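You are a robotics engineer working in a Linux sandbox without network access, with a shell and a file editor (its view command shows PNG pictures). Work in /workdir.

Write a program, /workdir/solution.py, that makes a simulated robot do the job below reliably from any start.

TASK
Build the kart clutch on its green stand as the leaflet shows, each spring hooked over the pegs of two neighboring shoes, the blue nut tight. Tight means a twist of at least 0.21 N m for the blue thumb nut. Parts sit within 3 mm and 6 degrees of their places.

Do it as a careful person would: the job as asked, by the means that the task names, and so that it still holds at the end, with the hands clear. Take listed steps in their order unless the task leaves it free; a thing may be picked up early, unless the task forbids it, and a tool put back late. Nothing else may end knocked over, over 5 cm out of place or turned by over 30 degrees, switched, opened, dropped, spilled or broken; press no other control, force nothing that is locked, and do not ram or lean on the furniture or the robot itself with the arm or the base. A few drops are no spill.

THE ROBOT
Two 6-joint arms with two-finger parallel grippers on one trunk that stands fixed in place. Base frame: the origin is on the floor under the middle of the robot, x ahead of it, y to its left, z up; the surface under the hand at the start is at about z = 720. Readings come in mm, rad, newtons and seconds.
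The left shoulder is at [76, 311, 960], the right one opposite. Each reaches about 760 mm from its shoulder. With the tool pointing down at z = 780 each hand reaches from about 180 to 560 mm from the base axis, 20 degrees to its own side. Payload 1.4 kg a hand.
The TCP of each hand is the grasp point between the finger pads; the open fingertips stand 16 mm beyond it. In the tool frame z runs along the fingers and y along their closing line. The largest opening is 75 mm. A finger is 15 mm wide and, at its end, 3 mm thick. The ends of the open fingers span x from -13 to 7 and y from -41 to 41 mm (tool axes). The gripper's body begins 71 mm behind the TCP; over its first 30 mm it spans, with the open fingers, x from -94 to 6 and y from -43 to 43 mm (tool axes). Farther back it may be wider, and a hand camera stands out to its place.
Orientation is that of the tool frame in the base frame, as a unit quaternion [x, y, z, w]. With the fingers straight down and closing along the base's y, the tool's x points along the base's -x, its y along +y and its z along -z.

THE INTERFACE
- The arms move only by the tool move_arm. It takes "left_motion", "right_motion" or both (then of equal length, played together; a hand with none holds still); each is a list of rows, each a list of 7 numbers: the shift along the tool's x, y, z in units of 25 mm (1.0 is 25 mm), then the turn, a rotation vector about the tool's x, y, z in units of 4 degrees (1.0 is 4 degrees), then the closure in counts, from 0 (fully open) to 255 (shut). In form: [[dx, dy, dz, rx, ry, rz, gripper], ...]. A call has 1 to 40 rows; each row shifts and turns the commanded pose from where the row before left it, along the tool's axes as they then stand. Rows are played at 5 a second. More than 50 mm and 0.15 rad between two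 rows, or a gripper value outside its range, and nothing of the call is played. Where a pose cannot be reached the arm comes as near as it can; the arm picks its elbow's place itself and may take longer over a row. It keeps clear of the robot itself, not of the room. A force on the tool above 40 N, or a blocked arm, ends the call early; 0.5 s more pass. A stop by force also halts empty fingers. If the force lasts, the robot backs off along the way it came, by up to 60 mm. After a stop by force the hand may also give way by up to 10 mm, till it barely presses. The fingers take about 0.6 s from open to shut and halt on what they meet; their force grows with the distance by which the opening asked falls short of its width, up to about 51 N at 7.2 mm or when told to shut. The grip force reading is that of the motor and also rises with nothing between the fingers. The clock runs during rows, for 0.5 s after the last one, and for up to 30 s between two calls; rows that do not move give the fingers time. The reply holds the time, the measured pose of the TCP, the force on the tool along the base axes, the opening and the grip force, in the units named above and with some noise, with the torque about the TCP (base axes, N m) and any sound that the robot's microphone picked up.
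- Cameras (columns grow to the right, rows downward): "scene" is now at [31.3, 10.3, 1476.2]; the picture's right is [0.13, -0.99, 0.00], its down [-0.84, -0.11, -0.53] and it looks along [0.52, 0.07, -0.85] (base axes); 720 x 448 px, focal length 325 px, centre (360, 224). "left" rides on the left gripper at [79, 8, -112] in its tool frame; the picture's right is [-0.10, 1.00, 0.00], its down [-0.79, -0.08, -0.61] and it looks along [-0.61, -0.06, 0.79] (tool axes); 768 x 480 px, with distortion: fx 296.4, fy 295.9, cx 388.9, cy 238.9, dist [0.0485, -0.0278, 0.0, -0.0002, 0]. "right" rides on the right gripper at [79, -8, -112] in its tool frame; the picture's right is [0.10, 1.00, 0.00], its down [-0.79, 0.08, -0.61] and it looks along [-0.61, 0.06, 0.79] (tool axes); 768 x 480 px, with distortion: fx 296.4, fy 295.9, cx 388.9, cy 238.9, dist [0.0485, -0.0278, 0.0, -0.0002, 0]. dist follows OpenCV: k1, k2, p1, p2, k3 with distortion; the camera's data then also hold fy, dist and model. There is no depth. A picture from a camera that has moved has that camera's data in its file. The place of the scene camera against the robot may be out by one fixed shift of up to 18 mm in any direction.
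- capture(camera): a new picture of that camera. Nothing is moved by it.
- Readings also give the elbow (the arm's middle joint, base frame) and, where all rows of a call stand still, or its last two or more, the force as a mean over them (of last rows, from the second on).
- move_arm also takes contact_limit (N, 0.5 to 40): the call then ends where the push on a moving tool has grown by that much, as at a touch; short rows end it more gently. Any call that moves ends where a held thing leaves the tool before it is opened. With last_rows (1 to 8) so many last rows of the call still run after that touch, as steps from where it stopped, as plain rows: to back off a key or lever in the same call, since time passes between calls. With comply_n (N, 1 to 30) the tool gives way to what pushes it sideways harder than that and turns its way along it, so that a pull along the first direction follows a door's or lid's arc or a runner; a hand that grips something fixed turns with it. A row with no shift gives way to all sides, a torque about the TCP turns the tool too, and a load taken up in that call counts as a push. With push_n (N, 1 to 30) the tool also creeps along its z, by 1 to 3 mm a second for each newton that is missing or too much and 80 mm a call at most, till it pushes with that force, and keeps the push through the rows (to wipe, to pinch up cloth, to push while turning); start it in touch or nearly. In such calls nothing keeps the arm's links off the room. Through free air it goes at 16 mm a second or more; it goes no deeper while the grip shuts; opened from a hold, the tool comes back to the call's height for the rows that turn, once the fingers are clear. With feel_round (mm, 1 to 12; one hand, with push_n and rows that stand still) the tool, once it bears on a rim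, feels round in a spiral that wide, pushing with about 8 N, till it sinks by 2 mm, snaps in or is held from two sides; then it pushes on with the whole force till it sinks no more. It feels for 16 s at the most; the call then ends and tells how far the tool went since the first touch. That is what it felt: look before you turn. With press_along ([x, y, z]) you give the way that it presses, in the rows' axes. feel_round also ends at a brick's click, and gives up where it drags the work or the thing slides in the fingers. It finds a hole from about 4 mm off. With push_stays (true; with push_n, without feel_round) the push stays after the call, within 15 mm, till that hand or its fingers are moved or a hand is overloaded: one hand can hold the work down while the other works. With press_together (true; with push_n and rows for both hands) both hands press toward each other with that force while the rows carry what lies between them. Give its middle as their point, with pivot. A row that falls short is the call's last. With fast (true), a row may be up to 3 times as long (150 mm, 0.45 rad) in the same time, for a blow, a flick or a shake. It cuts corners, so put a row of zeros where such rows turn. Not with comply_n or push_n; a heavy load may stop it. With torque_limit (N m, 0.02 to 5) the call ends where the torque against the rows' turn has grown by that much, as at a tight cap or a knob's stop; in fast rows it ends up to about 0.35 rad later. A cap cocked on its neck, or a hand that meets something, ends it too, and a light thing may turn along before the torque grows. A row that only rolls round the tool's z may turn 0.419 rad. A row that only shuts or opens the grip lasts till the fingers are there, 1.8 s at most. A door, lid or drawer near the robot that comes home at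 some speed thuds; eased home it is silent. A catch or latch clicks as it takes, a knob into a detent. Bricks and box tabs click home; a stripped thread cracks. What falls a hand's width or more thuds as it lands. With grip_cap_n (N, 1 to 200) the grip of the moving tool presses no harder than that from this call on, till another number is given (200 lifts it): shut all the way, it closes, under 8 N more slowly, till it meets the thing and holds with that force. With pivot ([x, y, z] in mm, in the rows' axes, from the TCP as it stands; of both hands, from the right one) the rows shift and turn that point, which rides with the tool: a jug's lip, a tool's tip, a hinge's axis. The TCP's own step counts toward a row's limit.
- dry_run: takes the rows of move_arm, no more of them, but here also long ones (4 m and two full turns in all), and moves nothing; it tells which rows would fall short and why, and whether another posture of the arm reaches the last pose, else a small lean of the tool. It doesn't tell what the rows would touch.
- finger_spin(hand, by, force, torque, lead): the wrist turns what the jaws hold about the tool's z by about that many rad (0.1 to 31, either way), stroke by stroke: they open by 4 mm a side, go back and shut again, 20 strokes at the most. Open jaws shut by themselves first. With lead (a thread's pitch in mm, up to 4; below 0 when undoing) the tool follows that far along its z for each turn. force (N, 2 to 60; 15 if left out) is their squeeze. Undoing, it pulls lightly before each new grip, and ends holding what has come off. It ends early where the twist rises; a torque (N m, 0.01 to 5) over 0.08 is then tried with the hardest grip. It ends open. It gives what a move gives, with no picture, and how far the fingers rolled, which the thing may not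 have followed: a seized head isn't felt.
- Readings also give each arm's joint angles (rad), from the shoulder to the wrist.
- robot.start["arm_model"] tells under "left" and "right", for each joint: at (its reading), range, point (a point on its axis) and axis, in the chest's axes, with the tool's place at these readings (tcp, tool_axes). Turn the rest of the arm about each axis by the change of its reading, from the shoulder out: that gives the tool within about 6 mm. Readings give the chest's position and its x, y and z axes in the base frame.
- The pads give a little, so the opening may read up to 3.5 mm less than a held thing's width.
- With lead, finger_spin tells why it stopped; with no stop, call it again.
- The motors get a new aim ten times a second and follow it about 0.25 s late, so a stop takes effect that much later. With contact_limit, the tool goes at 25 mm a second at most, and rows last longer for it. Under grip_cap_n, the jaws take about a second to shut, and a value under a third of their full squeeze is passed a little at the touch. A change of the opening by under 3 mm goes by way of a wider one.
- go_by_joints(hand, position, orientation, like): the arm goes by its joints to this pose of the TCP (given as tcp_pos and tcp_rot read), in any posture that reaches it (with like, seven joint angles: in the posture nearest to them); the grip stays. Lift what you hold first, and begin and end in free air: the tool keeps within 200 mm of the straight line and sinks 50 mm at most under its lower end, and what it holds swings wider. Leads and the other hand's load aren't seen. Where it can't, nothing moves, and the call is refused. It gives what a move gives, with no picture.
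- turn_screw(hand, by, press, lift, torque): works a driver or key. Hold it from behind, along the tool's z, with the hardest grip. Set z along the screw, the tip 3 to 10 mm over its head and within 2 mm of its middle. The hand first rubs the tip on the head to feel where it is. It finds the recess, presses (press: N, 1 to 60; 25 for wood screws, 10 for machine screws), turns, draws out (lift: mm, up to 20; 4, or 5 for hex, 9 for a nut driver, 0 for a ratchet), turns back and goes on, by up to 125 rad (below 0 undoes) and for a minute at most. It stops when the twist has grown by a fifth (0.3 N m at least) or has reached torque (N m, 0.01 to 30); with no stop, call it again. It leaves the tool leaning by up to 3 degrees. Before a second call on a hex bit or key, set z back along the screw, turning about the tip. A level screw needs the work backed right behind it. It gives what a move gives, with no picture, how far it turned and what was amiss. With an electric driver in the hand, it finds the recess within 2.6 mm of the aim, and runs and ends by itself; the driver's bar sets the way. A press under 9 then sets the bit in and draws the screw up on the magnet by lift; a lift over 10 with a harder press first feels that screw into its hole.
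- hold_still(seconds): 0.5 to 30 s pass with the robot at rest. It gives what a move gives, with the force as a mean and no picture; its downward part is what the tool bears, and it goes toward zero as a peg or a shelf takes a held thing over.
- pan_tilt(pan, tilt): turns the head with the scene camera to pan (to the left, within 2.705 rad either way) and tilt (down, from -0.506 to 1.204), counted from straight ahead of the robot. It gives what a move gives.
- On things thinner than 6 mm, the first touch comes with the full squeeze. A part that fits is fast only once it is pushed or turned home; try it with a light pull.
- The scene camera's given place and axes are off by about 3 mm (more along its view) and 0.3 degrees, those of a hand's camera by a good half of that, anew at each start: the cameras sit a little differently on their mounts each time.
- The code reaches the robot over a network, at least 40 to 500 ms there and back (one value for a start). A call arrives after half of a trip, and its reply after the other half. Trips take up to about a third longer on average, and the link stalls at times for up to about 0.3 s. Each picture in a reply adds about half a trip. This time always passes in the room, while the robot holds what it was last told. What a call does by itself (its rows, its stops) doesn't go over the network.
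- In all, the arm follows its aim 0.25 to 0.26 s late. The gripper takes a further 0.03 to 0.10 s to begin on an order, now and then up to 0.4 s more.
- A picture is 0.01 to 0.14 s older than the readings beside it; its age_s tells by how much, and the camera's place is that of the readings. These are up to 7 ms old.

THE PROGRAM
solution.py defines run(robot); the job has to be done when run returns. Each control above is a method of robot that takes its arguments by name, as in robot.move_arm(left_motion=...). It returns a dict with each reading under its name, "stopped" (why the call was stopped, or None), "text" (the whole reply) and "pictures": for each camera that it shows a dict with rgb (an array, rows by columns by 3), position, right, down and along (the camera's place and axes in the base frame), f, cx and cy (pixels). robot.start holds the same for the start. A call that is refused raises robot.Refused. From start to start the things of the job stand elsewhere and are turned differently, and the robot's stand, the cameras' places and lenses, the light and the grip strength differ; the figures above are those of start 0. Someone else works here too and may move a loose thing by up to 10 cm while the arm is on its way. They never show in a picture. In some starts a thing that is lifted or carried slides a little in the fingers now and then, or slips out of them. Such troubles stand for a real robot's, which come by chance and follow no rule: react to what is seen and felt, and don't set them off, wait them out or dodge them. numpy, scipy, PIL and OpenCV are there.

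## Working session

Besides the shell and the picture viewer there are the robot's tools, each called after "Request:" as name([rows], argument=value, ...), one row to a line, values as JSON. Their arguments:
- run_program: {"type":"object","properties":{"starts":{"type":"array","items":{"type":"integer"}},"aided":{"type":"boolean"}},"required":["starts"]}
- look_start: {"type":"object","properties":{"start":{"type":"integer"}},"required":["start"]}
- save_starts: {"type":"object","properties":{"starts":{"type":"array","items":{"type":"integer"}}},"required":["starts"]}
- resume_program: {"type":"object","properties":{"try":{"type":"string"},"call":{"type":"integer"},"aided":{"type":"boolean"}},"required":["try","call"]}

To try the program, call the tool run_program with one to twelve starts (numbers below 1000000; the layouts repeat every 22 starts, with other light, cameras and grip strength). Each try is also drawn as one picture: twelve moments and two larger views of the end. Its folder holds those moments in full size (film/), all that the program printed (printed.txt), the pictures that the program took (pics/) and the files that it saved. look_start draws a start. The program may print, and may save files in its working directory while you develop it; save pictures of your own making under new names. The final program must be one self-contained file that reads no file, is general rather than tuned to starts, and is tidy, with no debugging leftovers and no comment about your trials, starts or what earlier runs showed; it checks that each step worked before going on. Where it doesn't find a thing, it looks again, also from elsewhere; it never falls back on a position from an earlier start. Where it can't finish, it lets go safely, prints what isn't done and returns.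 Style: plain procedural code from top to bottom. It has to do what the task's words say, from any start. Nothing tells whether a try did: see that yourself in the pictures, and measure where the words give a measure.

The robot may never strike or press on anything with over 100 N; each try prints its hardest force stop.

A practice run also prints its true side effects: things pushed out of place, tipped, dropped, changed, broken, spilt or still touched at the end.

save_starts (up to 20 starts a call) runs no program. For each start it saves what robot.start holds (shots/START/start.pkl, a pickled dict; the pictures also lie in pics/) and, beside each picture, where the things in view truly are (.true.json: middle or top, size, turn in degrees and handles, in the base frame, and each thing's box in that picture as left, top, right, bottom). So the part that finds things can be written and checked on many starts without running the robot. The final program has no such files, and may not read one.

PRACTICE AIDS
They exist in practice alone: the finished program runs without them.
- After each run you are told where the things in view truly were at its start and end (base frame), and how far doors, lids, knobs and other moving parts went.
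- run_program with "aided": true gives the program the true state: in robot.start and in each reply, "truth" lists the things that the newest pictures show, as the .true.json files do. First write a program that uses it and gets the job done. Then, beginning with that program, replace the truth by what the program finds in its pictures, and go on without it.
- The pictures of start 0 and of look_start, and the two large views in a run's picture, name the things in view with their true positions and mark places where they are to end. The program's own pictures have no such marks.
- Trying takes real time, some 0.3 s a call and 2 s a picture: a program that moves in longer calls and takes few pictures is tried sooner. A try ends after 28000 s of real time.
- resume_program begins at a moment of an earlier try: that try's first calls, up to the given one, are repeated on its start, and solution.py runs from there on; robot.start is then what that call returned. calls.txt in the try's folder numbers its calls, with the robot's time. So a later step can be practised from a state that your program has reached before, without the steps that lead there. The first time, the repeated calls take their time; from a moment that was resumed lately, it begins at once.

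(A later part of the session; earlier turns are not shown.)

```bash
cd /workdir && cat src/kin.py src/cal.py src/shape.py
```

```text
import itertools
import math
from types import SimpleNamespace

import numpy as np
import cv2
from scipy.spatial import ConvexHull
from scipy.spatial.distance import cdist
from scipy.spatial.transform import Rotation

SIDE = {"left": 1.0, "right": -1.0}
LIMITS = np.array([[-2.583, 3.019], [-1.535, 2.059], [0.035, 3.054], [-1.535, 1.535], [0.035, 3.106], [-2.059, 2.059]])
UP = np.array([0.0, 0.0, 1.0])


def unit(v):
    v = np.asarray(v, float)
    return v / np.linalg.norm(v)


def rot(v):
    return cv2.Rodrigues(np.asarray(v, float))[0]


def rotvec(R):
    return Rotation.from_matrix(R).as_rotvec()


def pose(R=None, p=(0, 0, 0)):
    T = np.eye(4)
    if R is not None:
        T[:3, :3] = R
    T[:3, 3] = p
    return T


def inv(T):
    return pose(T[:3, :3].T, -T[:3, :3].T @ T[:3, 3])


def apply(T, pts):
    return np.asarray(pts, float) @ T[:3, :3].T + T[:3, 3]


def shifted(T, by):
    return pose(T[:3, :3], T[:3, 3] + by)


def heading(v):
    return math.atan2(v[1], v[0])


def wrap(a):
    return (a + math.pi) % (2 * math.pi) - math.pi


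def geometry(hand):
    s = SIDE[hand]
    points = np.array([[60, 300 * s, 960], [80, 300 * s, 960], [80, 300 * s, 1224], [20, 300 * s, 1469], [20, 300 * s, 1543], [20, 300 * s, 1543]], float)
    axes = np.array([[0, 0, -s], [0, 1, 0], [0, 1, 0], [0, 1, 0], [-s, 0, 0], [0, 1, 0]], float)
    tool = pose(np.array([[1, 0, 0], [0, 0, s], [0, -s, 0]], float).T, [64, 133.7 * s, 1543])
    return points, axes, tool


def chain(hand, q):
    points, axes, tool = geometry(hand)
    T = np.eye(4)
    P, A = [], []
    for p, a, angle in zip(points, axes, q):
        P.append(apply(T, p))
        A.append(T[:3, :3] @ a)
        R = rot(a * angle)
        T = T @ pose(R, p - R @ p)
    return T @ tool, np.array(P), np.array(A)


def fk(hand, q):
    return chain(hand, q)[0]


def ik(hand, T):
    """Joint angles (elbow up) for a tool pose, or None."""
    s = SIDE[hand]
    w = T[:3, 3] - 44 * T[:3, 0] - 166.3 * T[:3, 2] - [60, 300 * s, 960]
    az = math.atan2(w[1], w[0])
    R = rot([0, 0, -az]) @ T[:3, :3]
    z = R[:, 2]
    q5 = math.acos(np.clip(-s * z[1], -1, 1))
    pitch = math.atan2(z[0], z[2]) % (2 * math.pi)
    r = math.hypot(w[0], w[1]) - 20 - 74 * math.sin(pitch)
    h = w[2] - 74 * math.cos(pitch)
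    fore, bend = math.hypot(60, 245), math.atan2(60, 245)
    c = (r * r + h * h - 264 ** 2 - fore ** 2) / (2 * 264 * fore)
    if abs(c) > 1:
        return None
    e = math.acos(c)
    q2 = math.atan2(r, h) - math.atan2(fore * math.sin(e), 264 + fore * math.cos(e))
    q3 = e + bend
    x = rot([s * q5, 0, 0]) @ rot([0, -pitch, 0]) @ R[:, 0]
    return np.array([-s * az, q2, q3, wrap(pitch - q2 - q3), q5, math.atan2(-x[2], x[0])])


def margin(q):
    if q is None:
        return -1.0
    return min(np.min(q - LIMITS[:, 0]), np.min(LIMITS[:, 1] - q), q[2] - 0.42, q[1] + 0.47)


def tool_axes(azimuth, tilt=0.0, roll=0.0):
    """Fingers down, leaning by tilt toward azimuth, camera at the back, then rolled about the fingers."""
    return rot([0, 0, azimuth]) @ rot([0, -tilt, 0]) @ np.diag([-1.0, 1.0, -1.0]) @ rot([0, 0, roll])


def joints(reply, hand):
    return np.delete(np.array(reply[hand + "_joint angles"], float), 2)


def read_pose(reply, hand):
    return pose(Rotation.from_quat(reply[hand + "_tcp_rot"]).as_matrix(), reply[hand + "_tcp_pos"])


def camera_pose(pic):
    R = np.array([pic["right"], pic["down"], pic["along"]], float).T
    u, _, vt = np.linalg.svd(R)
    return pose(u @ vt, pic["position"])
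TABLE = 720.0
W = SimpleNamespace()

# Per arm: joint offsets, arm mount (shift, tilt), camera mount, sag under load, backlash, wrist play.
MODEL_MEAN = np.r_[np.zeros(6), 0, 0, 0, 0, -0.01, np.zeros(6), 9e-4, 4e-4, 3e-3, 3e-3, 2.3e-3, 9e-4, 5e-4, 9e-4, 1.2e-3, 1.3e-3, 3e-3, 2e-3, 2e-3]
MODEL_SIGMA = np.r_[.04, .03, .03, .04, .05, .08, 3, 3, 3, .008, .015, 0.4, 0.4, 0.5, .003, .003, .003, 4e-4, 6e-4, 2e-3, 3e-3, np.full(6, 6e-4), np.full(3, 1.2e-3)]
NM = len(MODEL_MEAN)
JOINT_SCATTER = np.array([1.4, 0.8, 0.8, 1.2, 1.5, 1.5]) * 1e-3


def skew(v):
    v = np.asarray(v, float)
    out = np.zeros(v.shape[:-1] + (3, 3))
    out[..., 2, 1], out[..., 0, 2], out[..., 1, 0] = v[..., 0], v[..., 1], v[..., 2]
    return out - np.swapaxes(out, -1, -2)


def gravity_torque(hand, q):
    T, P, A = chain(hand, q)
    masses = [(1, (P[1] + P[2]) / 2, 1.4), (2, (P[2] + P[3]) / 2, 1.0), (3, (P[3] + P[4]) / 2, 0.5), (5, T[:3, 3] - 110 * T[:3, 2] - 40 * T[:3, 0], 1.0)]
    torque = np.zeros(6)
    for last, c, m in masses:
        arm = c - P[:last + 1]
        torque[:last + 1] += 9.81e-3 * m * (arm[:, 0] * A[:last + 1, 1] - arm[:, 1] * A[:last + 1, 0])
    return torque


def joint_terms(hand, q, slack):
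    """How the model's parameters add to the motor angles."""
    g = gravity_torque(hand, q)
    B = np.zeros((6, NM))
    B[:, :6] = np.eye(6)
    B[1:5, 17:21] = np.diag(g[1:5])
    B[:, 21:27] = -np.diag(slack)
    B[3:, 27:] = np.diag(np.tanh(g[3:] / 0.15))
    return B


def arm_mount(hand):
    m = W.model[hand]
    root = np.array([60, 300 * SIDE[hand], 960])
    R = rot([m[9], m[10], 0])
    return pose(R, root + m[6:9] - R @ root)


def camera_mount(hand):
    m = W.model[hand]
    return W.mount[hand] @ pose(rot(m[14:17]), m[11:14])


def true_tool(hand, q, slack=np.zeros(6)):
    return arm_mount(hand) @ fk(hand, q + joint_terms(hand, q, slack) @ W.model[hand])


def motor_angles(hand, T):
    link = ik(hand, inv(arm_mount(hand)) @ T)
    return None if link is None else link - joint_terms(hand, link - W.model[hand][:6], np.zeros(6)) @ W.model[hand]


def model_camera(shot):
    """The camera's pose by the arm model, with its derivatives by the parameters and by the joints."""
    hand = shot.hand
    B = joint_terms(hand, shot.q, shot.slack)
    T, P, A = chain(hand, shot.q + B @ W.model[hand] + shot.scatter)
    M = arm_mount(hand)
    C = M @ T @ camera_mount(hand)
    P, A = apply(M, P), A @ M[:3, :3].T
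    J = np.vstack([np.cross(A, C[:3, 3] - P).T, A.T])
    D = J @ B
    D[:3, 6:9] = np.eye(3)
    D[:3, 9:11] = -skew(C[:3, 3] - P[0])[:, :2]
    D[3:5, 9:11] = np.eye(2)
    D[:3, 11:14] = D[3:, 14:17] = C[:3, :3]
    return C, D, J


def lens(pic):
    return np.array([[pic["f"], 0, pic["cx"]], [0, pic.get("fy", pic["f"]), pic["cy"]], [0, 0, 1.0]]), np.array(pic.get("dist", np.zeros(5)), float)


def pixels(shot, x):
    """Pixels of points given in the camera's frame."""
    u = x[..., :2] / np.maximum(x[..., 2:], 1e-3)
    r2 = np.minimum((u ** 2).sum(-1, keepdims=True), 2.6)
    u = u * (1 + shot.dist[0] * r2 + shot.dist[1] * r2 ** 2)
    return u * shot.K[[0, 1], [0, 1]] + shot.K[:2, 2]


def project(shot, pts):
    return pixels(shot, apply(inv(shot.C), pts))


def rays(shot, uv):
    d = (np.asarray(uv, float) - shot.K[:2, 2]) / shot.K[[0, 1], [0, 1]]
    u = d
    for _ in range(5):
        r2 = np.minimum((u ** 2).sum(-1, keepdims=True), 2.6)
        u = d / (1 + shot.dist[0] * r2 + shot.dist[1] * r2 ** 2)
    return np.concatenate([u, np.ones_like(u[..., :1])], -1)


def on_plane(C, d, z):
    w = d @ C[:3, :3].T
    return C[:3, 3] + w * (z - C[2, 3]) / np.minimum(w[..., 2:], -1e-6)


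def sample(image, uv):
    flat = uv.reshape(-1, 2).astype(np.float32)
    n = len(flat)
    grid = np.resize(flat, (-(-n // 1000) * 1000, 2)).reshape(-1, 1000, 2)
    out = cv2.remap(image, grid, None, cv2.INTER_LINEAR, borderMode=cv2.BORDER_REPLICATE)
    return out.reshape((-1,) + image.shape[2:])[:n].reshape(uv.shape[:-1] + image.shape[2:])


def grain_features(shot):
    """SIFT features of the bench's grain, found in a top-down copy of the picture."""
    xs, ys = np.meshgrid(np.arange(190.0, 720), np.arange(-600.0, 660))
    x = apply(inv(shot.C), np.stack([xs, ys, np.full(xs.shape, TABLE)], -1))
    uv = pixels(shot, x)
    ok = (np.linalg.norm(x[..., :2], axis=-1) < 1.55 * x[..., 2]) & (np.linalg.norm(x, axis=-1) < 540)
    ok &= (uv > 3).all(-1) & (uv < [764, 476]).all(-1) & ~((uv[..., 1] > 182) & (abs(uv[..., 0] - 389) < 255))
    if ok.sum() < 5000:
        return None
    left, top, w, h = cv2.boundingRect(ok.astype(np.uint8))
    uv, ok = uv[top:top + h, left:left + w], ok[top:top + h, left:left + w]
    rgb = np.log(sample(shot.rgb.astype(np.float32), uv) + 5)
    soft = cv2.GaussianBlur(rgb, (0, 0), 1.5)
    wood = abs(soft[..., 0] - soft[..., 2] - np.median((soft[..., 0] - soft[..., 2])[ok])) < 0.17
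    wood &= soft[..., 1] > np.median(soft[..., 1][ok]) - 0.45
    mask = cv2.erode((ok & wood).astype(np.uint8), np.ones((9, 9), np.uint8))
    grey = rgb.mean(-1)
    detail = cv2.GaussianBlur(grey, (0, 0), 0.8) - cv2.GaussianBlur(grey, (0, 0), 5)
    points, codes = cv2.SIFT_create(1500, contrastThreshold=0.015).detectAndCompute(np.clip(detail * 1000 + 128, 0, 255).astype(np.uint8), mask)
    if len(points) < 20:
        return None
    xy = np.array([k.pt for k in points]) + [190 + left, -600 + top]
    return xy, codes, rays(shot, project(shot, np.c_[xy, np.full(len(xy), TABLE)]))


def grain_matches(shots):
    features = [grain_features(s) for s in shots]
    matches = []
    for i, j in itertools.combinations(range(len(shots)), 2):
        if features[i] is None or features[j] is None:
            continue
        (xa, ca, ra), (xb, cb, rb) = features[i], features[j]
        gap = (ca ** 2).sum(1)[:, None] + (cb ** 2).sum(1) - 2 * ca @ cb.T
        gap[cdist(xa, xb) > 80] = 1e9
        best = gap.argmin(1)
        two = np.partition(gap, 1, axis=1)
        a = np.flatnonzero((two[:, 0] < 0.6 * two[:, 1]) & (two[:, 1] < 1e8))
        if len(a) < 14:
            continue
        H, inliers = cv2.findHomography(xa[a], xb[best[a]], cv2.RANSAC, 1.2)
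        if H is not None and inliers.sum() >= 14:
            a = a[inliers.ravel() > 0]
            matches.append((i, j, ra[a], rb[best[a]]))
    return matches


def table_points(C, d):
    """Where rays meet the bench, how that changes with the camera's pose, and a pixel's size there."""
    X = on_plane(C, d, TABLE)
    w = X - C[:3, 3]
    slide = np.eye(3)[:2] - (w[:, :2] / w[:, 2:])[:, :, None] * UP
    return X[:, :2], np.concatenate([slide, -slide @ skew(w)], 2), (w ** 2).sum(1) / (C[2, 3] - TABLE) / 296


def calibrate(shots):
    """Fits both arm models so that all pictures agree on the bench's grain. Tells how many pictures took part."""
    matches = grain_matches(shots)
    n = len(shots)
    x = mean = np.r_[W.model["left"], W.model["right"], np.zeros(6 * n)]
    weight = np.r_[MODEL_SIGMA, MODEL_SIGMA, np.tile(JOINT_SCATTER, n)] ** -2.0
    for step in range(22):
        A = np.zeros((6 * n, len(x)))
        for i, s in enumerate(shots):
            s.C, D, J = model_camera(s)
            first = 0 if s.hand == "left" else NM
            A[6 * i:6 * i + 6, first:first + NM] = D
            A[6 * i:6 * i + 6, 2 * NM + 6 * i:2 * NM + 6 * i + 6] = J
        H, g = np.zeros((6 * n, 6 * n)), np.zeros(6 * n)
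        agree = np.zeros(n)
        for i, j, a, b in matches:
            Xa, Ja, sa = table_points(shots[i].C, a)
            Xb, Jb, sb = table_points(shots[j].C, b)
            size = np.hypot(sa, sb) / 1.4
            r = (Xa - Xb) / size[:, None]
            miss = np.linalg.norm(r, axis=1)
            w = min(1, 40 / len(a)) / 0.4 ** 2 / (1 + (miss / max(0.6, 30 * 0.65 ** step)) ** 2) ** 2
            J = np.concatenate([Ja, -Jb], 2) / size[:, None, None]
            at = np.r_[6 * i:6 * i + 6, 6 * j:6 * j + 6]
            H[np.ix_(at, at)] += np.einsum("n,nak,nal->kl", w, J, J)
            g[at] += np.einsum("n,nak,na->k", w, J, r)
            agree[[i, j]] += (miss < 0.8).sum()
        info = A.T @ H @ A + np.diag(weight)
        x = x - np.linalg.solve(info, A.T @ g + weight * (x - mean))
        W.model = {"left": x[:NM], "right": x[NM:2 * NM]}
        for i, s in enumerate(shots):
            s.scatter = x[2 * NM + 6 * i:2 * NM + 6 * i + 6]
    cov = np.linalg.inv(info)
    W.model_cov = {"left": cov[:NM, :NM], "right": cov[NM:2 * NM, NM:2 * NM]}
    return {hand: sum(s.hand == hand and a > 25 for s, a in zip(shots, agree)) for hand in SIDE}
def arc(radius, at=(0, 0), span=180):
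    a = np.radians(np.linspace(-span, span, max(14, round(radius * span / 40)), endpoint=span < 180))
    return radius * np.c_[np.cos(a), np.sin(a)] + at


def oblong(length, width, at=(0, 0)):
    return np.array([[1, -1], [1, 1], [-1, 1], [-1, -1]]) * [length / 2, width / 2] + at


def dee(radius, flat):
    """A circle with a flat toward +x."""
    return -arc(radius, span=180 - math.degrees(math.acos(flat / radius)))


def cog(tip, root, teeth):
    a = (np.repeat(np.arange(teeth), 4) + np.tile([-0.36, -0.07, 0.07, 0.36], teeth)) * 2 * math.pi / teeth
    return np.c_[np.cos(a), np.sin(a)] * np.tile([root, tip, tip, root], teeth)[:, None]


def prism(outline, low, high, hole=False, frame=None):
    return SimpleNamespace(outline=outline[::-1] if hole else outline, low=low, high=high, hole=hole, frame=frame)


def prism_edges(p):
    """Points on a prism's edges: place, direction, the normals of the two faces, and whether it shows only as an outline."""
    rows = []
    step = np.roll(p.outline, -1, 0) - p.outline
    along = np.c_[step / np.linalg.norm(step, axis=1)[:, None], np.zeros(len(step))]
    out = np.cross(along, UP)
    height = p.high - p.low
    for i, corner in enumerate(p.outline):
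        n = max(1, round(np.linalg.norm(step[i]) / 1.5))
        for k in range(n):
            xy = corner + step[i] * (k + 0.5) / n
            rows.append([*xy, p.high, *along[i], *out[i], *UP, 0])
            rows.append([*xy, p.low, *along[i], *out[i], *-UP, 0])
        n = round(height / 2)
        for k in range(n if n > 1 else 0):
            rows.append([*corner, p.low + height * (k + 0.5) / n, *UP, *out[i - 1], *out[i], out[i] @ out[i - 1] > 0.8])
    rows = np.array(rows)
    if p.frame is not None:
        rows[:, :12] = (rows[:, :12].reshape(-1, 3) @ p.frame[:3, :3].T).reshape(-1, 12)
        rows[:, :3] += p.frame[:3, 3]
    return rows


def solid(*prisms):
    """A part made of prisms: its edges and a map of its heights, at four cells to the millimetre."""
    edges = [prism_edges(p) for p in prisms]
    rows = np.vstack(edges)
    half = math.ceil(abs(rows[:, :2]).max()) + 2
    relief = np.zeros((8 * half, 8 * half), np.float32)
    for p in prisms:
        if p.frame is None:
            cv2.fillPoly(relief, [np.round((p.outline + half) * 64).astype(np.int32)], p.low if p.hole else p.high, shift=4)
    j, i = np.nonzero(relief[::16, ::16])
    cloud = np.vstack([rows[rows[:, 2] > 0, :3], np.c_[4 * i - half, 4 * j - half, relief[16 * j, 16 * i]]])
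    cloud = cloud[np.unique(np.round(cloud / 2.5), axis=0, return_index=True)[1]]
    cloud = cloud[np.argsort(-cloud[:, 2], kind="stable")]
    tops = cloud[np.unique(np.round(cloud[:, :2] / 12), axis=0, return_index=True)[1]]
    return SimpleNamespace(cloud=cloud, tops=tops, points=rows[:, :3], along=rows[:, 3:6], faces=rows[:, 6:12].reshape(-1, 2, 3), smooth=rows[:, 12] > 0, relief=relief, half=half,
                           height=rows[:, 2].max(), radius=np.linalg.norm(rows[:, :2], axis=1).max(), prisms=prisms, owner=np.repeat(np.arange(len(edges)), [len(e) for e in edges]))


def ring(outer, inner, high):
    return prism(arc(outer), 0, high), prism(arc(inner), 0, high, hole=True)


def turn(angle, p=(0, 0, 0)):
    return pose(rot(UP * angle), p)


LUG = 35.5
PEG = np.array([4.65, 13.85])
POCKET = np.array([-8.0, 12.3])
EYE = 18.75
QUARTERS = [k * math.pi / 2 for k in range(4)]
SHAPES = {
    "stand": solid(prism(oblong(130.1, 130.1), 0, 10), prism(arc(19.85), 10, 28), prism(dee(9.3, 7.4), 28, 93.8), prism(arc(4.5), 93.8, 108.5)),
    "board": solid(prism(oblong(124, 196), 0, 4), prism(oblong(28, 196, (-48, 0)), 4, 16), prism(oblong(13, 196), 4, 11.3), prism(oblong(15, 60, (48, 0)), 4, 12)),
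    "spacer": solid(*ring(14.8, 10.2, 8)),
    "plate": solid(prism(arc(48), 0, 4.8), prism(arc(13.6), 4.8, 17.6), prism(dee(9.7, 7.9), 0, 17.6, hole=True),
                   *[prism(oblong(8.8, 4.6, (LUG, 0)) @ rot(UP * a)[:2, :2].T, 4.8, 18) for a in QUARTERS]),
    "shoe": solid(prism(np.vstack([arc(48.1, (-LUG, 0), 41.1), arc(22.5, (-LUG, 0), 41.1)[::-1]]), 0, 16), prism(oblong(10.7, 6.7), 0, 16, hole=True),
                  prism(arc(4.85, POCKET), 0, 16, hole=True), prism(arc(1.35, PEG), 16, 23.5), prism(arc(1.35, PEG * [1, -1]), 16, 23.5)),
    "weight": solid(prism(arc(4.4), 0, 25)),
    "spring": solid(prism(arc(3.55), -11.8, 11.8, frame=pose(rot([0, math.pi / 2, 0]), [0, 0, 3.7])),
                    *[prism(arc(r, (x, 0)), 3.5, 3.9, hole=r < 3) for x in (-EYE, EYE) for r in (4, 2.5)]),
    "bush": solid(*ring(12.35, 9.7, 40)),
    "guard": solid(prism(arc(46), 0, 1.3), prism(arc(16.3), 1.3, 10.3), prism(arc(13.2), 0, 10.3, hole=True)),
    "drum": solid(prism(arc(53), 0, 35), prism(cog(21, 15.5, 12), 43, 50), prism(arc(13.5), 0, 50, hole=True)),
    "washer": solid(*ring(14.7, 5.5, 2.8)),
    "nut": solid(*ring(15.9, 5.1, 12)),
}
```

```bash
cd /workdir && cat src/hand.py src/see.py src/find.py
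```

```text
def slab(*levels):
    """Corners of a convex piece, from rectangles given as (z, x0, x1, y0, y1)."""
    return np.array([[x, y, z] for z, x0, x1, y0, y1 in levels for x in (x0, x1) for y in (y0, y1)], float)


TIP = np.array([0.0, 0.0, 16.0])
FINGER = [slab((16, -6.5, 6.5, 0, 3), (-16, -35, 7.5, 0, 8)), slab((-16, -35, 7.5, 0, 8), (-42, -60, 8, 0, 21), (-53, -86, 8, 0, 26), (-70, -92, 8, 0, 26))]
FINGER_OUTLINE = np.array([[-31.1, 0, -20], [-21.1, 0, -3], [-5.5, 0, 16], [6, 0, 16], [6, 2.75, 16], [7.5, 4.15, 1], [7.5, 6.6, -13], [7.5, 13.75, -30]]) + [0, 37.9, 0]
BODY = [slab((-61, -92, 8, -40, 40), (-101, -94, 8, -43, 43)), slab((-100, -80, -8, -36, 36), (-200, -80, -8, -36, 36)), slab((-108, 0, 86, -21, 21), (-136, 0, 86, -21, 21))]
FACES = [np.unique(ConvexHull(piece).equations.round(6), axis=0) for piece in FINGER + BODY]


def gripper_corners(opening):
    fingers = [(piece + [0, opening / 2, 0]) * [1, side, 1] for side in (1, -1) for piece in FINGER]
    return fingers + BODY


def clearance(T, opening, cloud):
    """About how far the gripper at a pose stays from the bench and from a cloud of points."""
    gap = apply(T, np.vstack(gripper_corners(opening)))[:, 2].min() - TABLE
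    p = apply(inv(T), cloud)
    p[:, 1] = abs(p[:, 1])
    for k, faces in enumerate(FACES):
        offsets = faces[:, 3] - (faces[:, 1] * opening / 2 if k < len(FINGER) else 0)
        gap = (p @ faces[:, :3].T + offsets).max(1).min(initial=gap)
    return gap


def above_base(T):
    """How far the gripper at a pose stays above the plate that the arms stand on."""
    p = apply(T, np.vstack(BODY))
    return p[(p[:, 0] < 190) & (abs(p[:, 1]) < 420), 2].min(initial=2000) - 905
STRIDES = np.linspace(0, 1, 48) ** 1.5


def thing(kind, T):
    return SimpleNamespace(kind=kind, shape=SHAPES[kind], T=T, sure=False, oriented=False)


def hidden(points, eye, things):
    """Which points have one of the things between them and the eye."""
    blocked = np.zeros(len(points), bool)
    ways = (eye - points) / np.linalg.norm(eye - points, axis=1)[:, None]
    for other in things:
        shape, to_part = other.shape, inv(other.T)
        if not (np.linalg.norm(np.cross(ways, other.T[:3, 3] - eye), axis=1) < shape.radius + shape.height).any():
            continue
        p, d = apply(to_part, points), ways @ other.T[:3, :3] + 1e-9
        ends = (np.array([[-shape.half, -shape.half, 0], [shape.half, shape.half, shape.height]])[:, None] - p) / d
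        near, far = np.maximum(ends.min(0).max(1), 0.6), ends.max(0).min(1)
        at = np.flatnonzero((far > near) & ~blocked)
        t = near[at, None] + (far - near)[at, None] * STRIDES
        x = p[at, None] + t[..., None] * d[at, None]
        cell = np.clip(np.round((x[..., :2] + shape.half) * 4).astype(int), 0, 8 * shape.half - 1)
        blocked[at] = ((x[..., 2] > 0) & (x[..., 2] < shape.relief[cell[..., 1], cell[..., 0]])).any(1)
    return blocked


def free_view(shot):
    """Where the picture is not covered by the hand's own gripper."""
    mask = np.zeros(shot.rgb.shape[:2], np.uint8)
    mask[3:-3, 3:-3] = 1
    if shot.hand in SIDE:
        to_camera = inv(camera_mount(shot.hand))
        for piece in gripper_corners(shot.opening)[:-2]:
            uv = pixels(shot, apply(to_camera, piece))
            cv2.fillConvexPoly(mask, cv2.convexHull(np.round(uv).astype(np.int32)), 0)
    return cv2.erode(mask, np.ones((7, 7), np.uint8))


def prepare(shot):
    rgb = shot.rgb.astype(np.float32)
    shot.soft = cv2.GaussianBlur(np.sqrt(rgb / np.median(rgb[:200]) + 0.05), (0, 0), 0.7)
    shot.free = free_view(shot)
    return shot


def suited(shot, kind):
    """The picture as it shows a kind of part best: springs by their redness alone."""
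    if kind != "spring":
        return shot
    red = (shot.soft[..., 0] - shot.soft[..., 1]) / (shot.soft[..., 0] + shot.soft[..., 1])
    return SimpleNamespace(**{**vars(shot), "soft": np.dstack([red, red]) * 1.5})


def visible_edges(shot, group, others=()):
    """Places and directions of those edge points of a group of things that the picture should show."""
    eye = shot.C[:3, 3]
    found = []
    for part in group:
        shape = part.shape
        facing = np.einsum("nfk,nk->nf", shape.faces, apply(inv(part.T), eye) - shape.points) > 0
        at = np.flatnonzero(np.where(shape.smooth, facing[:, 0] != facing[:, 1], facing.any(1)))
        points = apply(part.T, shape.points[at])
        uv = np.round(project(shot, points)).astype(int)
        ok = shot.free[np.clip(uv[:, 1], 0, shot.free.shape[0] - 1), np.clip(uv[:, 0], 0, shot.free.shape[1] - 1)] > 0
        at = at[ok]
        lifted = shape.points[at] + 0.4 * shape.faces[at, 0] + 0.4 * shape.faces[at, 1] * [1, 1, 0] + 0.2 * UP
        at = at[~hidden(apply(part.T, lifted), eye, list(group) + list(others))]
        found.append(np.c_[apply(part.T, shape.points[at]), shape.along[at] @ part.T[:3, :3].T, at])
    found = np.vstack(found)
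    return found[:, :3], found[:, 3:6], found[:, 6].astype(int)


def edge_offsets(shot, points, along, spread):
    """For each edge point: how far across it the picture has an edge, how clear that is, and the way across."""
    uv = project(shot, points)
    run = project(shot, points + along) - uv
    run /= np.linalg.norm(run, axis=1)[:, None] + 1e-9
    across = run[:, ::-1] * [1, -1]
    steps = np.arange(-2.5 * spread - 1, 2.5 * spread + 1.01, 0.5)
    line = uv[:, None] + steps[:, None] * across[:, None]
    profile = sum(sample(shot.soft, line + k * run[:, None]) for k in (-1, 0, 1)) / 3
    slope = np.linalg.norm(profile[:, 2:] - profile[:, :-2], axis=-1)
    a, b, c = slope[:, :-2], slope[:, 1:-1], slope[:, 2:]
    offset = steps[2:-2] + 0.25 * (c - a) / np.maximum(2 * b - a - c, 1e-9)
    clear = np.where((b >= a) & (b > c), b ** 2 / (b ** 2 + 0.03 ** 2), 0)
    best = np.argmax(clear * np.sqrt(b) * np.exp(-0.5 * (steps[2:-2] / spread) ** 2), axis=1)[:, None]
    clear = np.take_along_axis(clear, best, 1)[:, 0]
    return np.where(clear > 0, np.take_along_axis(offset, best, 1)[:, 0], 0), clear, across


def align(shot, edges, frame, sigma, spread):
    """Finds the rigid motion that lays edge points onto the picture's edges. sigma: how far they may shift and turn in the frame.
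    Returns the motion and the share of the points that agree."""
    x, move = np.zeros(6), np.eye(4)
    prior = np.asarray(sigma, float) ** -2
    for step in range(12):
        if step % 4 == 0:
            points, along = edges(move)
        if len(points) < 12:
            return move, 0.0
        now = apply(move, points)
        reach = max(0.8, spread * 0.78 ** step)
        offset, clear, across = edge_offsets(shot, now, along @ move[:3, :3].T, reach)
        uv = project(shot, now)
        slope = np.stack([((project(shot, now + 0.1 * axis) - uv) * across).sum(1) * 10 for axis in frame[:3, :3].T], 1)
        J = np.c_[slope, np.cross(apply(inv(frame), now) - x[:3], slope)]
        w = clear / (1 + (offset / reach) ** 2) ** 2 * min(1, 100 / len(points)) / 0.5 ** 2
        x = x + np.linalg.solve(J.T @ (J * w[:, None]) + np.diag(prior), J.T @ (w * offset) - prior * x)
        move = frame @ pose(rot(x[3:]), x[:3]) @ inv(frame)
    return move, float(np.mean(clear * np.exp(-0.5 * (offset / 0.9) ** 2)))


def fit(shot, group, frame, sigma, others=(), spread=3.0):
    """Aligns a rigid group of things with the picture."""
    def edges(move):
        points, along, _ = visible_edges(shot, [thing(part.kind, move @ part.T) for part in group], others)
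        return apply(inv(move), points), along @ move[:3, :3]

    return align(suited(shot, group[0].kind), edges, frame, sigma, spread)


def measure_mount(shots):
    """How a hand's camera sits on its mount, from where the open fingers show in its pictures."""
    hand = shots[0].hand
    view = prepare(SimpleNamespace(**{**vars(shots[0]), "rgb": np.median([s.rgb for s in shots], 0), "C": W.mount[hand]}))
    points = np.vstack([a + (b - a) * np.linspace(0.2, 0.8, 6)[:, None] for a, b in zip(FINGER_OUTLINE, FINGER_OUTLINE[1:])])
    along = np.repeat([unit(d) for d in np.diff(FINGER_OUTLINE, axis=0)], 6, 0)
    both = [np.vstack([v, v * [1, -1, 1]]) for v in (points, along)]
    move, agree = align(view, lambda move: both, W.mount[hand], [1.6, 1.6, 2.5, 0.003, 0.003, 0.003], 7.0)
    error = inv(W.mount[hand]) @ inv(move) @ W.mount[hand]
    say("mount", hand, error[:3, 3], agree)  #D
    if agree > 0.5:
        W.model[hand][11:17] = np.r_[error[:3, 3], rotvec(error[:3, :3])]


def search(shot, part, radius, poses, others=()):
    """Tries each of the poses at all level shifts within a radius. Returns the best."""
    centre = apply(part.T, [0, 0, 0.6 * part.shape.height])
    cell = max(0.6, np.linalg.norm(centre - shot.C[:3, 3]) / shot.K[0, 0] * 1.2)
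    r = math.ceil(radius / cell)
    n = r + math.ceil((part.shape.radius + 1.5 * part.shape.height) / cell)
    xs, ys = np.meshgrid(np.arange(-n, n + 1) * cell, np.arange(-n, n + 1) * cell)
    uv = project(shot, centre + np.stack([xs, ys, 0 * xs], -1))
    flat, free = sample(suited(shot, part.kind).soft, uv), sample(shot.free, uv)
    gx, gy = cv2.Sobel(flat, -1, 1, 0) / 8, cv2.Sobel(flat, -1, 0, 1) / 8
    maps = []
    for a in np.arange(12) * math.pi / 12:
        across = ((gy * math.cos(a) - gx * math.sin(a)) ** 2).sum(-1)
        lengthwise = ((gx * math.cos(a) + gy * math.sin(a)) ** 2).sum(-1)
        strength = (across - lengthwise) / (across + 4 * lengthwise + 0.03 ** 2)
        maps.append(cv2.GaussianBlur(np.where(free > 0, np.maximum(strength, 0), 0.2).astype(np.float32), (0, 0), 0.7))
    best = (-1.0, part.T)
    for T in poses:
        points, along, _ = visible_edges(shot, [thing(part.kind, T)], others)
        keep = slice(None, None, max(1, len(points) // 150))
        a, b = (on_plane(shot.C, apply(inv(shot.C), p[keep]), centre[2])[:, :2] for p in (points, points + along))
        bins = np.round(np.arctan2(*(b - a).T[::-1]) * 12 / math.pi).astype(int) % 12
        total = np.zeros((2 * r + 1, 2 * r + 1), np.float32)
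        for k, (i, j) in zip(bins, np.clip(np.round((a - centre[:2]) / cell).astype(int) + n - r, 0, 2 * (n - r))):
            total += maps[k][j:j + 2 * r + 1, i:i + 2 * r + 1]
        _, score, _, at = cv2.minMaxLoc(total / (len(a) + 15))
        if score > best[0]:
            best = (score, pose(None, np.r_[(np.array(at) - r) * cell, 0]) @ T)
    return best[1]
def kind(count, colour, spot, period, mass):
    return SimpleNamespace(count=count, colour=colour, spot=spot, period=math.radians(period), mass=mass)


# spot: radius of the coloured patch, radius beyond which that colour ends, and the patch's height. period: the turn after which it looks alike.
KINDS = {
    "stand": kind(1, "green", (62, 95, 10), 360, 0),
    "board": kind(1, "brown", (60, 120, 10), 360, 0),
    "drum": kind(1, "dark", (50, 64, 25), 30, 0.6),
    "plate": kind(1, "grey", (45, 52, 5), 360, 0.3),
    "guard": kind(1, "brass", (43, 50, 2), 0, 0.08),
    "nut": kind(1, "blue", (14, 22, 10), 0, 0.03),
    "bush": kind(1, "bronze", (12, 30, 22), 0, 0.06),
    "spring": kind(4, "red", (6, 26, 15), 180, 0.005),
    "washer": kind(1, "steel", (14, 18, 14), 0, 0.015),
    "shoe": kind(4, "grey", (25, 38, 15), 360, 0.12),
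    "spacer": kind(1, "dark", (15, 20, 6), 0, 0.02),
    "weight": kind(4, "brass", (6, 16, 12), 0, 0.014),
}


def ramp(x, zero, one):
    return np.clip((x - zero) / (one - zero), 0, 1)


def colour_maps(rgb, seen):
    """How much each pixel has of each colour, judged against the bench's wood."""
    warm = seen & (rgb[..., 0] > 1.35 * rgb[..., 2])
    logs = np.log(rgb / np.median(rgb[warm], 0) + 0.1) - math.log(1.1)
    light, red, blue = logs[..., 1], logs[..., 0] - logs[..., 1], logs[..., 2] - logs[..., 1]
    maps = {
        "wood": ramp(abs(blue), 0.14, 0.1) * ramp(abs(red), 0.2, 0.15) * ramp(light, -0.95, -0.8),
        "green": ramp(red, -0.22, -0.34) * ramp(blue, 0.6, 0.4),
        "brown": ramp(red, 0.04, 0.08) * ramp(light, -0.2, -0.4) * ramp(blue, -0.2, -0.12),
        "dark": ramp(light, -0.55, -0.9) * ramp(abs(red), 0.18, 0.1) * ramp(blue, -0.35, -0.2),
        "grey": ramp(blue, 0.08, 0.17) * ramp(blue, 0.7, 0.5) * ramp(light, -1.3, -1.1) * ramp(red, -0.34, -0.22),
        "steel": ramp(blue, 0.08, 0.17) * ramp(light, -0.8, -0.5) * ramp(red, -0.34, -0.22),
        "brass": ramp(blue, -0.1, -0.25) * ramp(red, 0.34, 0.24),
        "blue": ramp(blue, 0.55, 0.9),
        "bronze": ramp(red, 0.22, 0.32) * ramp(blue, -0.15, -0.35),
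        "red": ramp(red, 0.25, 0.5) * ramp(blue, -0.35, -0.15),
    }
    return {name: (m * seen).astype(np.float32) for name, m in maps.items()}


def disc(radius):
    n = math.ceil(radius)
    return (np.hypot(*np.mgrid[-n:n + 1, -n:n + 1]) <= radius).astype(np.uint8)


def spot(shot, wanted, built):
    """Rough places of things by their colours, the large ones first. wanted: how many of each kind. built: things to leave out."""
    cell = 2.5
    grid = np.stack(np.meshgrid(np.arange(60, 960, cell), np.arange(-800, 860, cell), [TABLE + 10], indexing="ij"), -1)[:, :, 0]
    uv = project(shot, grid)
    maps = colour_maps(sample(shot.rgb.astype(np.float32), uv), sample(shot.free, uv) > 0)
    wood = cv2.morphologyEx((maps["wood"] > 0.5).astype(np.uint8), cv2.MORPH_OPEN, disc(4))
    labels = cv2.connectedComponents(wood)[1]
    wood = (labels == 1 + np.bincount(labels.ravel())[1:].argmax()).astype(np.uint8)
    bench = cv2.morphologyEx(wood, cv2.MORPH_CLOSE, disc(75 / cell), borderValue=0)
    inland = grid[::6, ::6][cv2.erode(bench, disc(65 / cell), borderValue=0)[::6, ::6] > 0]
    bench[np.hypot(grid[..., 0] - 60, abs(grid[..., 1]) - 300) > 790] = 0
    found = []
    for name, sort in KINDS.items():
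        inner, outer, height = sort.spot
        for _ in range(wanted.get(name, 0)):
            for part in built + found:
                if part.kind != "board":
                    outline = part.shape.points[part.shape.points[:, 2] > 11 * (part.kind == "stand")]
                    outline = on_plane(shot.C, apply(inv(shot.C) @ part.T, outline * ([1.2, 1.2, 1] if part.kind != "spring" else 0.5)), TABLE + 10)
                    cv2.fillConvexPoly(bench, cv2.convexHull(np.round((outline - grid[0, 0])[:, 1::-1] / cell).astype(np.int32)), 0)
            patch = maps[sort.colour] * bench
            within, beyond = disc(inner / cell), disc(outer / cell + 3) - np.pad(disc(outer / cell), 3)
            score = cv2.filter2D(patch, -1, within / within.sum()) - 0.6 * cv2.filter2D(maps[sort.colour], -1, beyond / beyond.sum())
            if name == "spacer":
                score = 1.5 * score - cv2.blur(patch, (3, 3))
            best = np.unravel_index(score.argmax(), score.shape)
            if score[best] < 0.2:
                break
            centre = grid[best]
            for _ in range(3):
                near = np.linalg.norm(grid - centre, axis=-1) < outer
                centre = np.average(grid[near], 0, patch[near] + 1e-6)
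            for colour in (sort.colour,) if name in ("stand", "board", "weight") else ("grey", "steel", "dark", sort.colour):
                maps[colour][near] = 0
            found.append(thing(name, turn(0, on_plane(shot.C, apply(inv(shot.C), centre), TABLE + height) - height * UP)))
            found[-1].score = score[best]  #D
    return found, inland
```

```bash
cd /workdir && cat src/mot.py src/know.py
```

```text
# How far each joint lags behind its command: bare friction, more for each N m that it bears, and the sag for each N m.
FRICTION = np.array([[6.5, 5, 3, 13.5, 13, 14], [0, 2.4, 3, 9, 13, 0], [0, -0.3, -0.6, 0, -17, 0]]) * 1e-3
STIFFNESS = np.array([80.0, 80, 80, 10, 10, 10])
SURVEY = [(300, 480, 930, -5, 0, 0), (480, 470, 930, 30, -20, 0), (450, 350, 900, 15, 70, 0), (520, 280, 930, 35, 0, 10), (320, 290, 920, -5, -60, 0),
          (400, 150, 900, 5, -90, -10), (500, 80, 930, 30, 10, 0), (300, 60, 920, -5, 30, 10), (380, 100, 880, 20, 80, 0)]
PARK = (220, 560, 960, 0, 0, 0)


class Setback(Exception):
    """A step did not work out; the job looks again and has another go."""


def counts(opening):
    return float(np.clip(255 * (1 - opening / 75), 0, 255))


def read_joints(reply, hand):
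    """The motor angles, sharpened by the finer reading of the tool's place."""
    q = joints(reply, hand)
    T, P, A = chain(hand, q)
    seen = read_pose(reply, hand)
    J = np.vstack([np.eye(6) / 7e-4, np.cross(A, T[:3, 3] - P).T / 0.1, A.T / 1e-3])
    r = np.r_[np.zeros(6), (seen[:3, 3] - T[:3, 3]) / 0.1, rotvec(seen[:3, :3] @ T[:3, :3].T) / 1e-3]
    return q + np.linalg.lstsq(J, r, rcond=None)[0]


def follow(arm, q):
    """Keeps track of the side of its backlash on which each joint rests."""
    arm.slack = np.clip(arm.slack + (q - arm.q) / 2e-3, -1, 1)
    arm.q = q


def note(reply):
    for hand, arm in W.arm.items():
        follow(arm, read_joints(reply, hand))
        arm.opening = reply[hand + "_opening"]
    W.reply = reply
    return reply


def tool(hand):
    return true_tool(hand, W.arm[hand].q, W.arm[hand].slack)


def row(A, B):
    D = inv(A) @ B
    return np.round(np.r_[D[:3, 3] / 25, np.degrees(rotvec(D[:3, :3])) / 4], 3)


def play(hand, aims, **options):
    """Commands a list of joint angles, one a row. Tells whether all of them were played."""
    arm = W.arm[hand]
    rows, last = [], ik(hand, arm.aim)
    for q in aims:
        q = np.clip(q, np.maximum(LIMITS[:, 0] + 0.005, [-9, -9, 0.33, -9, -9, -9]), LIMITS[:, 1] - 0.005)
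        whole = row(arm.aim, fk(hand, q))
        n = max(1, math.ceil(np.linalg.norm(whole[:3]) * 25 / 46), math.ceil(np.radians(np.linalg.norm(whole[3:]) * 4) / 0.138))
        for k in range(1, n + 1):
            step = row(arm.aim, fk(hand, last + (q - last) * k / n))
            rows.append(step.tolist() + [arm.grip])
            arm.aim = arm.aim @ pose(rot(np.radians(4 * step[3:])), 25 * step[:3])
        last = q
    for first in range(0, len(rows), 40):
        reply = note(W.robot.move_arm(**{hand + "_motion": rows[first:first + 40]}, **options))
        if reply["stopped"] or "out of reach" in reply["text"]:
            say("STOP", hand, reply["stopped"], [l for l in reply["text"].split("\n") if not l.startswith(("left_", "right_", "chest", "head", "t:"))])  #D
            arm.aim, arm.doubt = fk(hand, arm.q), 0.6
            return False
    return True


def lead(hand, path, push):
    """Aims for a path of motor angles: each joint is led by its friction, in the way that it moves, and by its share of load and push."""
    arm = W.arm[hand]
    aims, at = [], arm.q.copy()
    for q in path:
        moves = abs(q - at) > 1.2e-3
        arm.way = np.where(moves, np.sign(q - at), arm.way)
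        at = np.where(moves, q, at)
        T, P, A = chain(hand, q + W.model[hand][:6])
        lever = np.cross(A, T[:3, 3] - P)[:, 2] * 1e-3
        torque = gravity_torque(hand, q) - lever * (arm.load - push)
        aims.append(q + arm.way * (arm.friction + FRICTION[1] * abs(torque)) + FRICTION[2] * torque + lever * (arm.load - push) / STIFFNESS)
    return aims


def drive(hand, path, push=0.0, free=True, **options):
    """Follows a path of motor angles. In free air, what is left of the way improves the figures for friction and for the commanded pose."""
    arm = W.arm[hand]
    start = arm.q
    done = play(hand, lead(hand, path, push), **options)
    DRIVES.append((hand, start, path[-1], ik(hand, arm.aim), arm.q, arm.way, arm.load, push, free and done, len(path), arm.friction.copy()))  #D
    if done and free:
        miss = np.clip(path[-1] - arm.q, -0.02, 0.02) * np.where(abs(arm.q - start) > 0.008, 1, 0.5)
        arm.friction += 0.06 * miss * arm.way * (abs(arm.q - start) > 0.008)
        arm.aim, arm.doubt = fk(hand, ik(hand, arm.aim) - arm.doubt * miss), max(0.25, 0.7 * arm.doubt)
    return done


def eased(length, angle, step):
    """Shares of a way, row by row, that start and end gently."""
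    n = math.ceil(max(length / step, angle / 0.125) * 1.25) + 1
    speed = np.minimum(1, np.minimum(np.arange(1, n + 1) / 2, np.arange(n, 0, -1) ** 1.5 / 6))
    return np.cumsum(speed) / speed.sum()


def joint_path(hand, a, b, step=44.0):
    T = [fk(hand, a + (b - a) * k / 4) for k in range(5)]
    length = max(np.linalg.norm(q[:3, 3] - p[:3, 3]) for p, q in zip(T, T[1:])) * 4
    angle = max(np.linalg.norm(rotvec(p[:3, :3].T @ q[:3, :3])) for p, q in zip(T, T[1:])) * 4
    return [a + (b - a) * s for s in eased(length, angle, step)]


def angles(hand, T):
    q = motor_angles(hand, T)
    if margin(q) < -0.06:
        raise Setback("out of reach")
    return q


def line(hand, A, B, step):
    """Motor angles along a straight way between two tool poses."""
    shift, spin = B[:3, 3] - A[:3, 3], rotvec(B[:3, :3] @ A[:3, :3].T)
    return [angles(hand, pose(rot(spin * s) @ A[:3, :3], A[:3, 3] + shift * s)) for s in eased(np.linalg.norm(shift), np.linalg.norm(spin), step)]


def move(hand, T, step=20.0, **options):
    return drive(hand, line(hand, tool(hand), T, step), **options)


def set_grip(hand, opening, **options):
    arm = W.arm[hand]
    arm.grip = counts(opening)
    note(W.robot.move_arm(**{hand + "_motion": [[0.0] * 6 + [arm.grip]]}, **options))


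def posture(hand, x, y, z, tilt, roll, lean):
    s = SIDE[hand]
    R = tool_axes(math.atan2(s * (y - 300), x - 60), math.radians(tilt)) @ rot([math.radians(lean) * s, 0, 0]) @ rot([0, 0, math.radians(roll) * s])
    return ik(hand, pose(R, [x, y * s, z]))


def swing(hand, q):
    return drive(hand, joint_path(hand, W.arm[hand].q, q))


def shoot(camera):
    pic = W.robot.capture(camera=camera)["pictures"][camera]
    K, dist = lens(pic)
    shot = SimpleNamespace(hand=camera, rgb=pic["rgb"], K=K, dist=dist, C=W.head @ camera_pose(pic), given=camera_pose(pic))
    if camera in SIDE:
        arm = W.arm[camera]
        if camera in W.mount:
            follow(arm, ik(camera, shot.given @ inv(W.mount[camera])))
        shot.q, shot.slack, shot.scatter, shot.opening = arm.q, arm.slack, np.zeros(6), arm.opening
        if camera not in W.mount:
            return shot
        shot.C = model_camera(shot)[0]
    return prepare(shot)


def wake(robot):
    W.robot, W.reply, W.mount, W.head, W.things, W.built, W.relays = robot, robot.start, {}, np.eye(4), [], [], 0
    W.model = {hand: MODEL_MEAN.copy() for hand in SIDE}
    W.arm = {}
    for hand in SIDE:
        q = read_joints(robot.start, hand)
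        W.arm[hand] = SimpleNamespace(q=q, aim=fk(hand, q), slack=np.zeros(6), way=np.ones(6), friction=FRICTION[0].copy(), doubt=0.4,
                                      grip=0.0, opening=75.0, load=0.0, held=None, parked=True)


def survey():
    """Takes pictures of the bench from many postures and calibrates both arms with them."""
    shots = []
    for hand in SIDE:
        swing(hand, posture(hand, *PARK))
    for hand in SIDE:
        own = []
        for view in SURVEY:
            swing(hand, posture(hand, *view))
            own.append(shoot(hand))
        swing(hand, posture(hand, *PARK))
        mounts = [inv(fk(hand, s.q)) @ s.given for s in own]
        W.mount[hand] = pose(Rotation.from_matrix([m[:3, :3] for m in mounts]).mean().as_matrix(), np.mean([m[:3, 3] for m in mounts], 0))
        measure_mount(own)
        for s in own:
            s.q = ik(hand, s.given @ inv(W.mount[hand]))
            s.C = model_camera(s)[0]
        shots += own
    used = calibrate(shots)
    say("calibrated", used)  #D
    return [prepare(s) for s in shots]
def at_height(xy, z):
    return np.c_[xy, np.full(len(xy), z)]


def middle(part):
    return apply(part.T, [0, 0, part.shape.height / 2])


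def upright(part):
    return part.T[2, 2] > 0.9


def without(things, *some):
    return [part for part in things if not any(part is other for other in some)]


def neighbours(part, within):
    return [other for other in without(W.things, part) if np.linalg.norm(middle(other)[:2] - middle(part)[:2]) < within + other.shape.radius]


def ground(xy):
    """The height of what a small thing would rest on at these places: the bench, the board with its ribs, the stand's base."""
    heights = np.zeros(len(xy))
    for base in W.things:
        if base.kind in ("board", "stand"):
            cell = np.clip(np.round((apply(inv(base.T), at_height(xy, TABLE))[:, :2] + base.shape.half) * 4).astype(int), 0, 8 * base.shape.half - 1)
            heights = np.maximum(heights, base.shape.relief[cell[:, 1], cell[:, 0]])
    return TABLE + heights


def stances(part, floor):
    """The poses in which a thing may rest at about its place, a list for each way to rest."""
    centre = np.r_[middle(part)[:2], floor]
    period = KINDS[part.kind].period
    ways = [[turn(a, centre) for a in np.arange(0, period or 1e-3, min(0.26, 4 / part.shape.radius))]]
    if part.kind in ("weight", "bush"):
        ways.append([turn(a, centre) @ pose(rot([0, math.pi / 2, 0]), [-part.shape.height / 2, 0, part.shape.radius]) for a in np.arange(0, math.pi, 0.2)])
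    return ways


def refit(shot, part, others, shift=3.0, height=0.6):
    """A resting thing's pose fitted to a picture, and how well that agrees."""
    spin = 0.1 if KINDS[part.kind].period or not upright(part) else 1e-4
    move, agree = fit(shot, [part], pose(None, middle(part)), [shift, shift, height, 1e-3, 1e-3, spin], others)
    return move @ part.T, agree


def track(shot, part, radius):
    """Follows a thing whose way of resting is known to where a picture shows it. Tells whether it was there."""
    others = neighbours(part, part.shape.radius + 40)
    T, agree = refit(shot, thing(part.kind, search(shot, part, radius, [part.T], others) if radius else part.T), others)
    show(shot, [thing(part.kind, T)], others, "track %s %.2f" % (part.kind, agree))  #D
    if agree > 0.4:
        part.T = T
    return agree > 0.4


def locate(shots, part, radius):
    """Finds out how a thing rests near its place: it is sought in the first picture and checked in the others."""
    others = neighbours(part, part.shape.radius + 40)
    small, centre = part.shape.radius < 25, middle(part)[:2]
    floors = np.unique(ground(np.vstack([arc(radius + 5, centre), arc(radius / 2, centre), centre]))) if small else [TABLE]
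    best = (part.T, 0.0)
    for floor in [z for z in floors if z < TABLE + 20]:
        for poses in stances(part, floor):
            found = thing(part.kind, search(shots[0], thing(part.kind, poses[0]), radius, poses, others))
            found.T, agree = refit(shots[0], found, others)
            agree = np.mean([agree] + [refit(shot, found, others, 2.0)[1] for shot in shots[1:]]) * (1 if upright(found) else 0.9)
            points = apply(found.T, part.shape.points)
            foot = points[points[:, 2] < points[:, 2].min() + 1, :2]
            if small and ground(np.vstack([foot, foot.mean(0)])).max() != floor:
                agree *= 0.7
            if agree > best[1]:
                best = (found.T, agree)
    show(shots[0], [thing(part.kind, best[0])], others, "%s %.2f" % (part.kind, best[1]))  #D
    part.sure = best[1] > 0.36
    if part.sure:
        part.T = best[0]


def flat_side(shot, part):
    """For each quarter turn of the stand or the plate, how well the picture agrees with the flat of its shaft or bore."""
    scores = []
    for a in QUARTERS:
        trial = thing(part.kind, part.T @ turn(a))
        points, along, at = visible_edges(shot, [trial])
        top = (part.shape.owner[at] == 2) & (part.shape.points[at, 2] == part.shape.prisms[2].high)
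        agree = 0.0
        if top.sum() > 15:
            agree = align(shot, lambda move: (points[top], along[top]), pose(None, points[top].mean(0)), [0.4, 0.4, 0.3, 1e-3, 1e-3, 0.01], 1.2)[1]
        scores.append(agree)
        show(shot, [trial], (), "flat %.2f" % agree, around=part.shape.prisms[2].high)  #D
    return np.array(scores)


def best_views(shots, part):
    """The picture that shows a thing whole and largest, and the best one from another side."""
    def worth(shot):
        uv = np.round(project(shot, at_height(arc(part.shape.radius + 20, middle(part)[:2]), TABLE + 10))).astype(int)
        seen = shot.free[np.clip(uv[:, 1], 0, 479), np.clip(uv[:, 0], 0, 767)].mean() * ~hidden(at_height([middle(part)[:2]], TABLE + 18), shot.C[:3, 3], tall)[0]
        offset = shot.C[:3, 3] - middle(part)
        return seen ** 3 * offset[2] / (offset @ offset)

    tall = [other for other in neighbours(part, 60) if other.shape.height > 30]
    worths = np.array([worth(shot) for shot in shots])
    first, *rest = [shots[k] for k in np.argsort(-worths) if worths[k] >= 0.3 * worths.max()]
    way = unit(first.C[:3, 3] - middle(part))
    return [first] + [shot for shot in rest if unit(shot.C[:3, 3] - middle(part)) @ way < 0.9][:1]


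def first_look(shots, scene):
    """Finds all things in the scene picture, measures them in the hands' pictures, and lines the scene camera up with these."""
    wanted = {name: sort.count for name, sort in KINDS.items()}
    W.things, pairs = spot(scene, wanted, [])[0], []
    for part in W.things:
        if part.kind in ("stand", "drum", "plate", "guard", "nut", "spacer"):
            rough = middle(part)[:2]
            locate(best_views(shots, part)[:1], part, 45)
            pairs += [(rough, middle(part)[:2])] * bool(part.sure)
    A = cv2.estimateAffinePartial2D(*np.float32(pairs).transpose(1, 0, 2).copy(), ransacReprojThreshold=8)[0] if len(pairs) > 2 else None
    if A is not None:
        eye = scene.C[:3, 3]
        target = np.r_[A @ np.r_[eye[:2], 1], TABLE + (eye[2] - TABLE) * math.hypot(*A[:, 0])]
        W.head = turn(heading(A[:, 0]), target) @ pose(None, -eye)
        scene.C = W.head @ scene.C
        say("head", target - eye, math.degrees(heading(A[:, 0])), [round(float(np.linalg.norm(A @ np.r_[a, 1] - b)), 1) for a, b in pairs])  #D
    W.things, W.bench = spot(scene, wanted, [])
    for part in W.things:
        locate(best_views(shots, part), part, 30 if part.kind == "board" else 12)
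```

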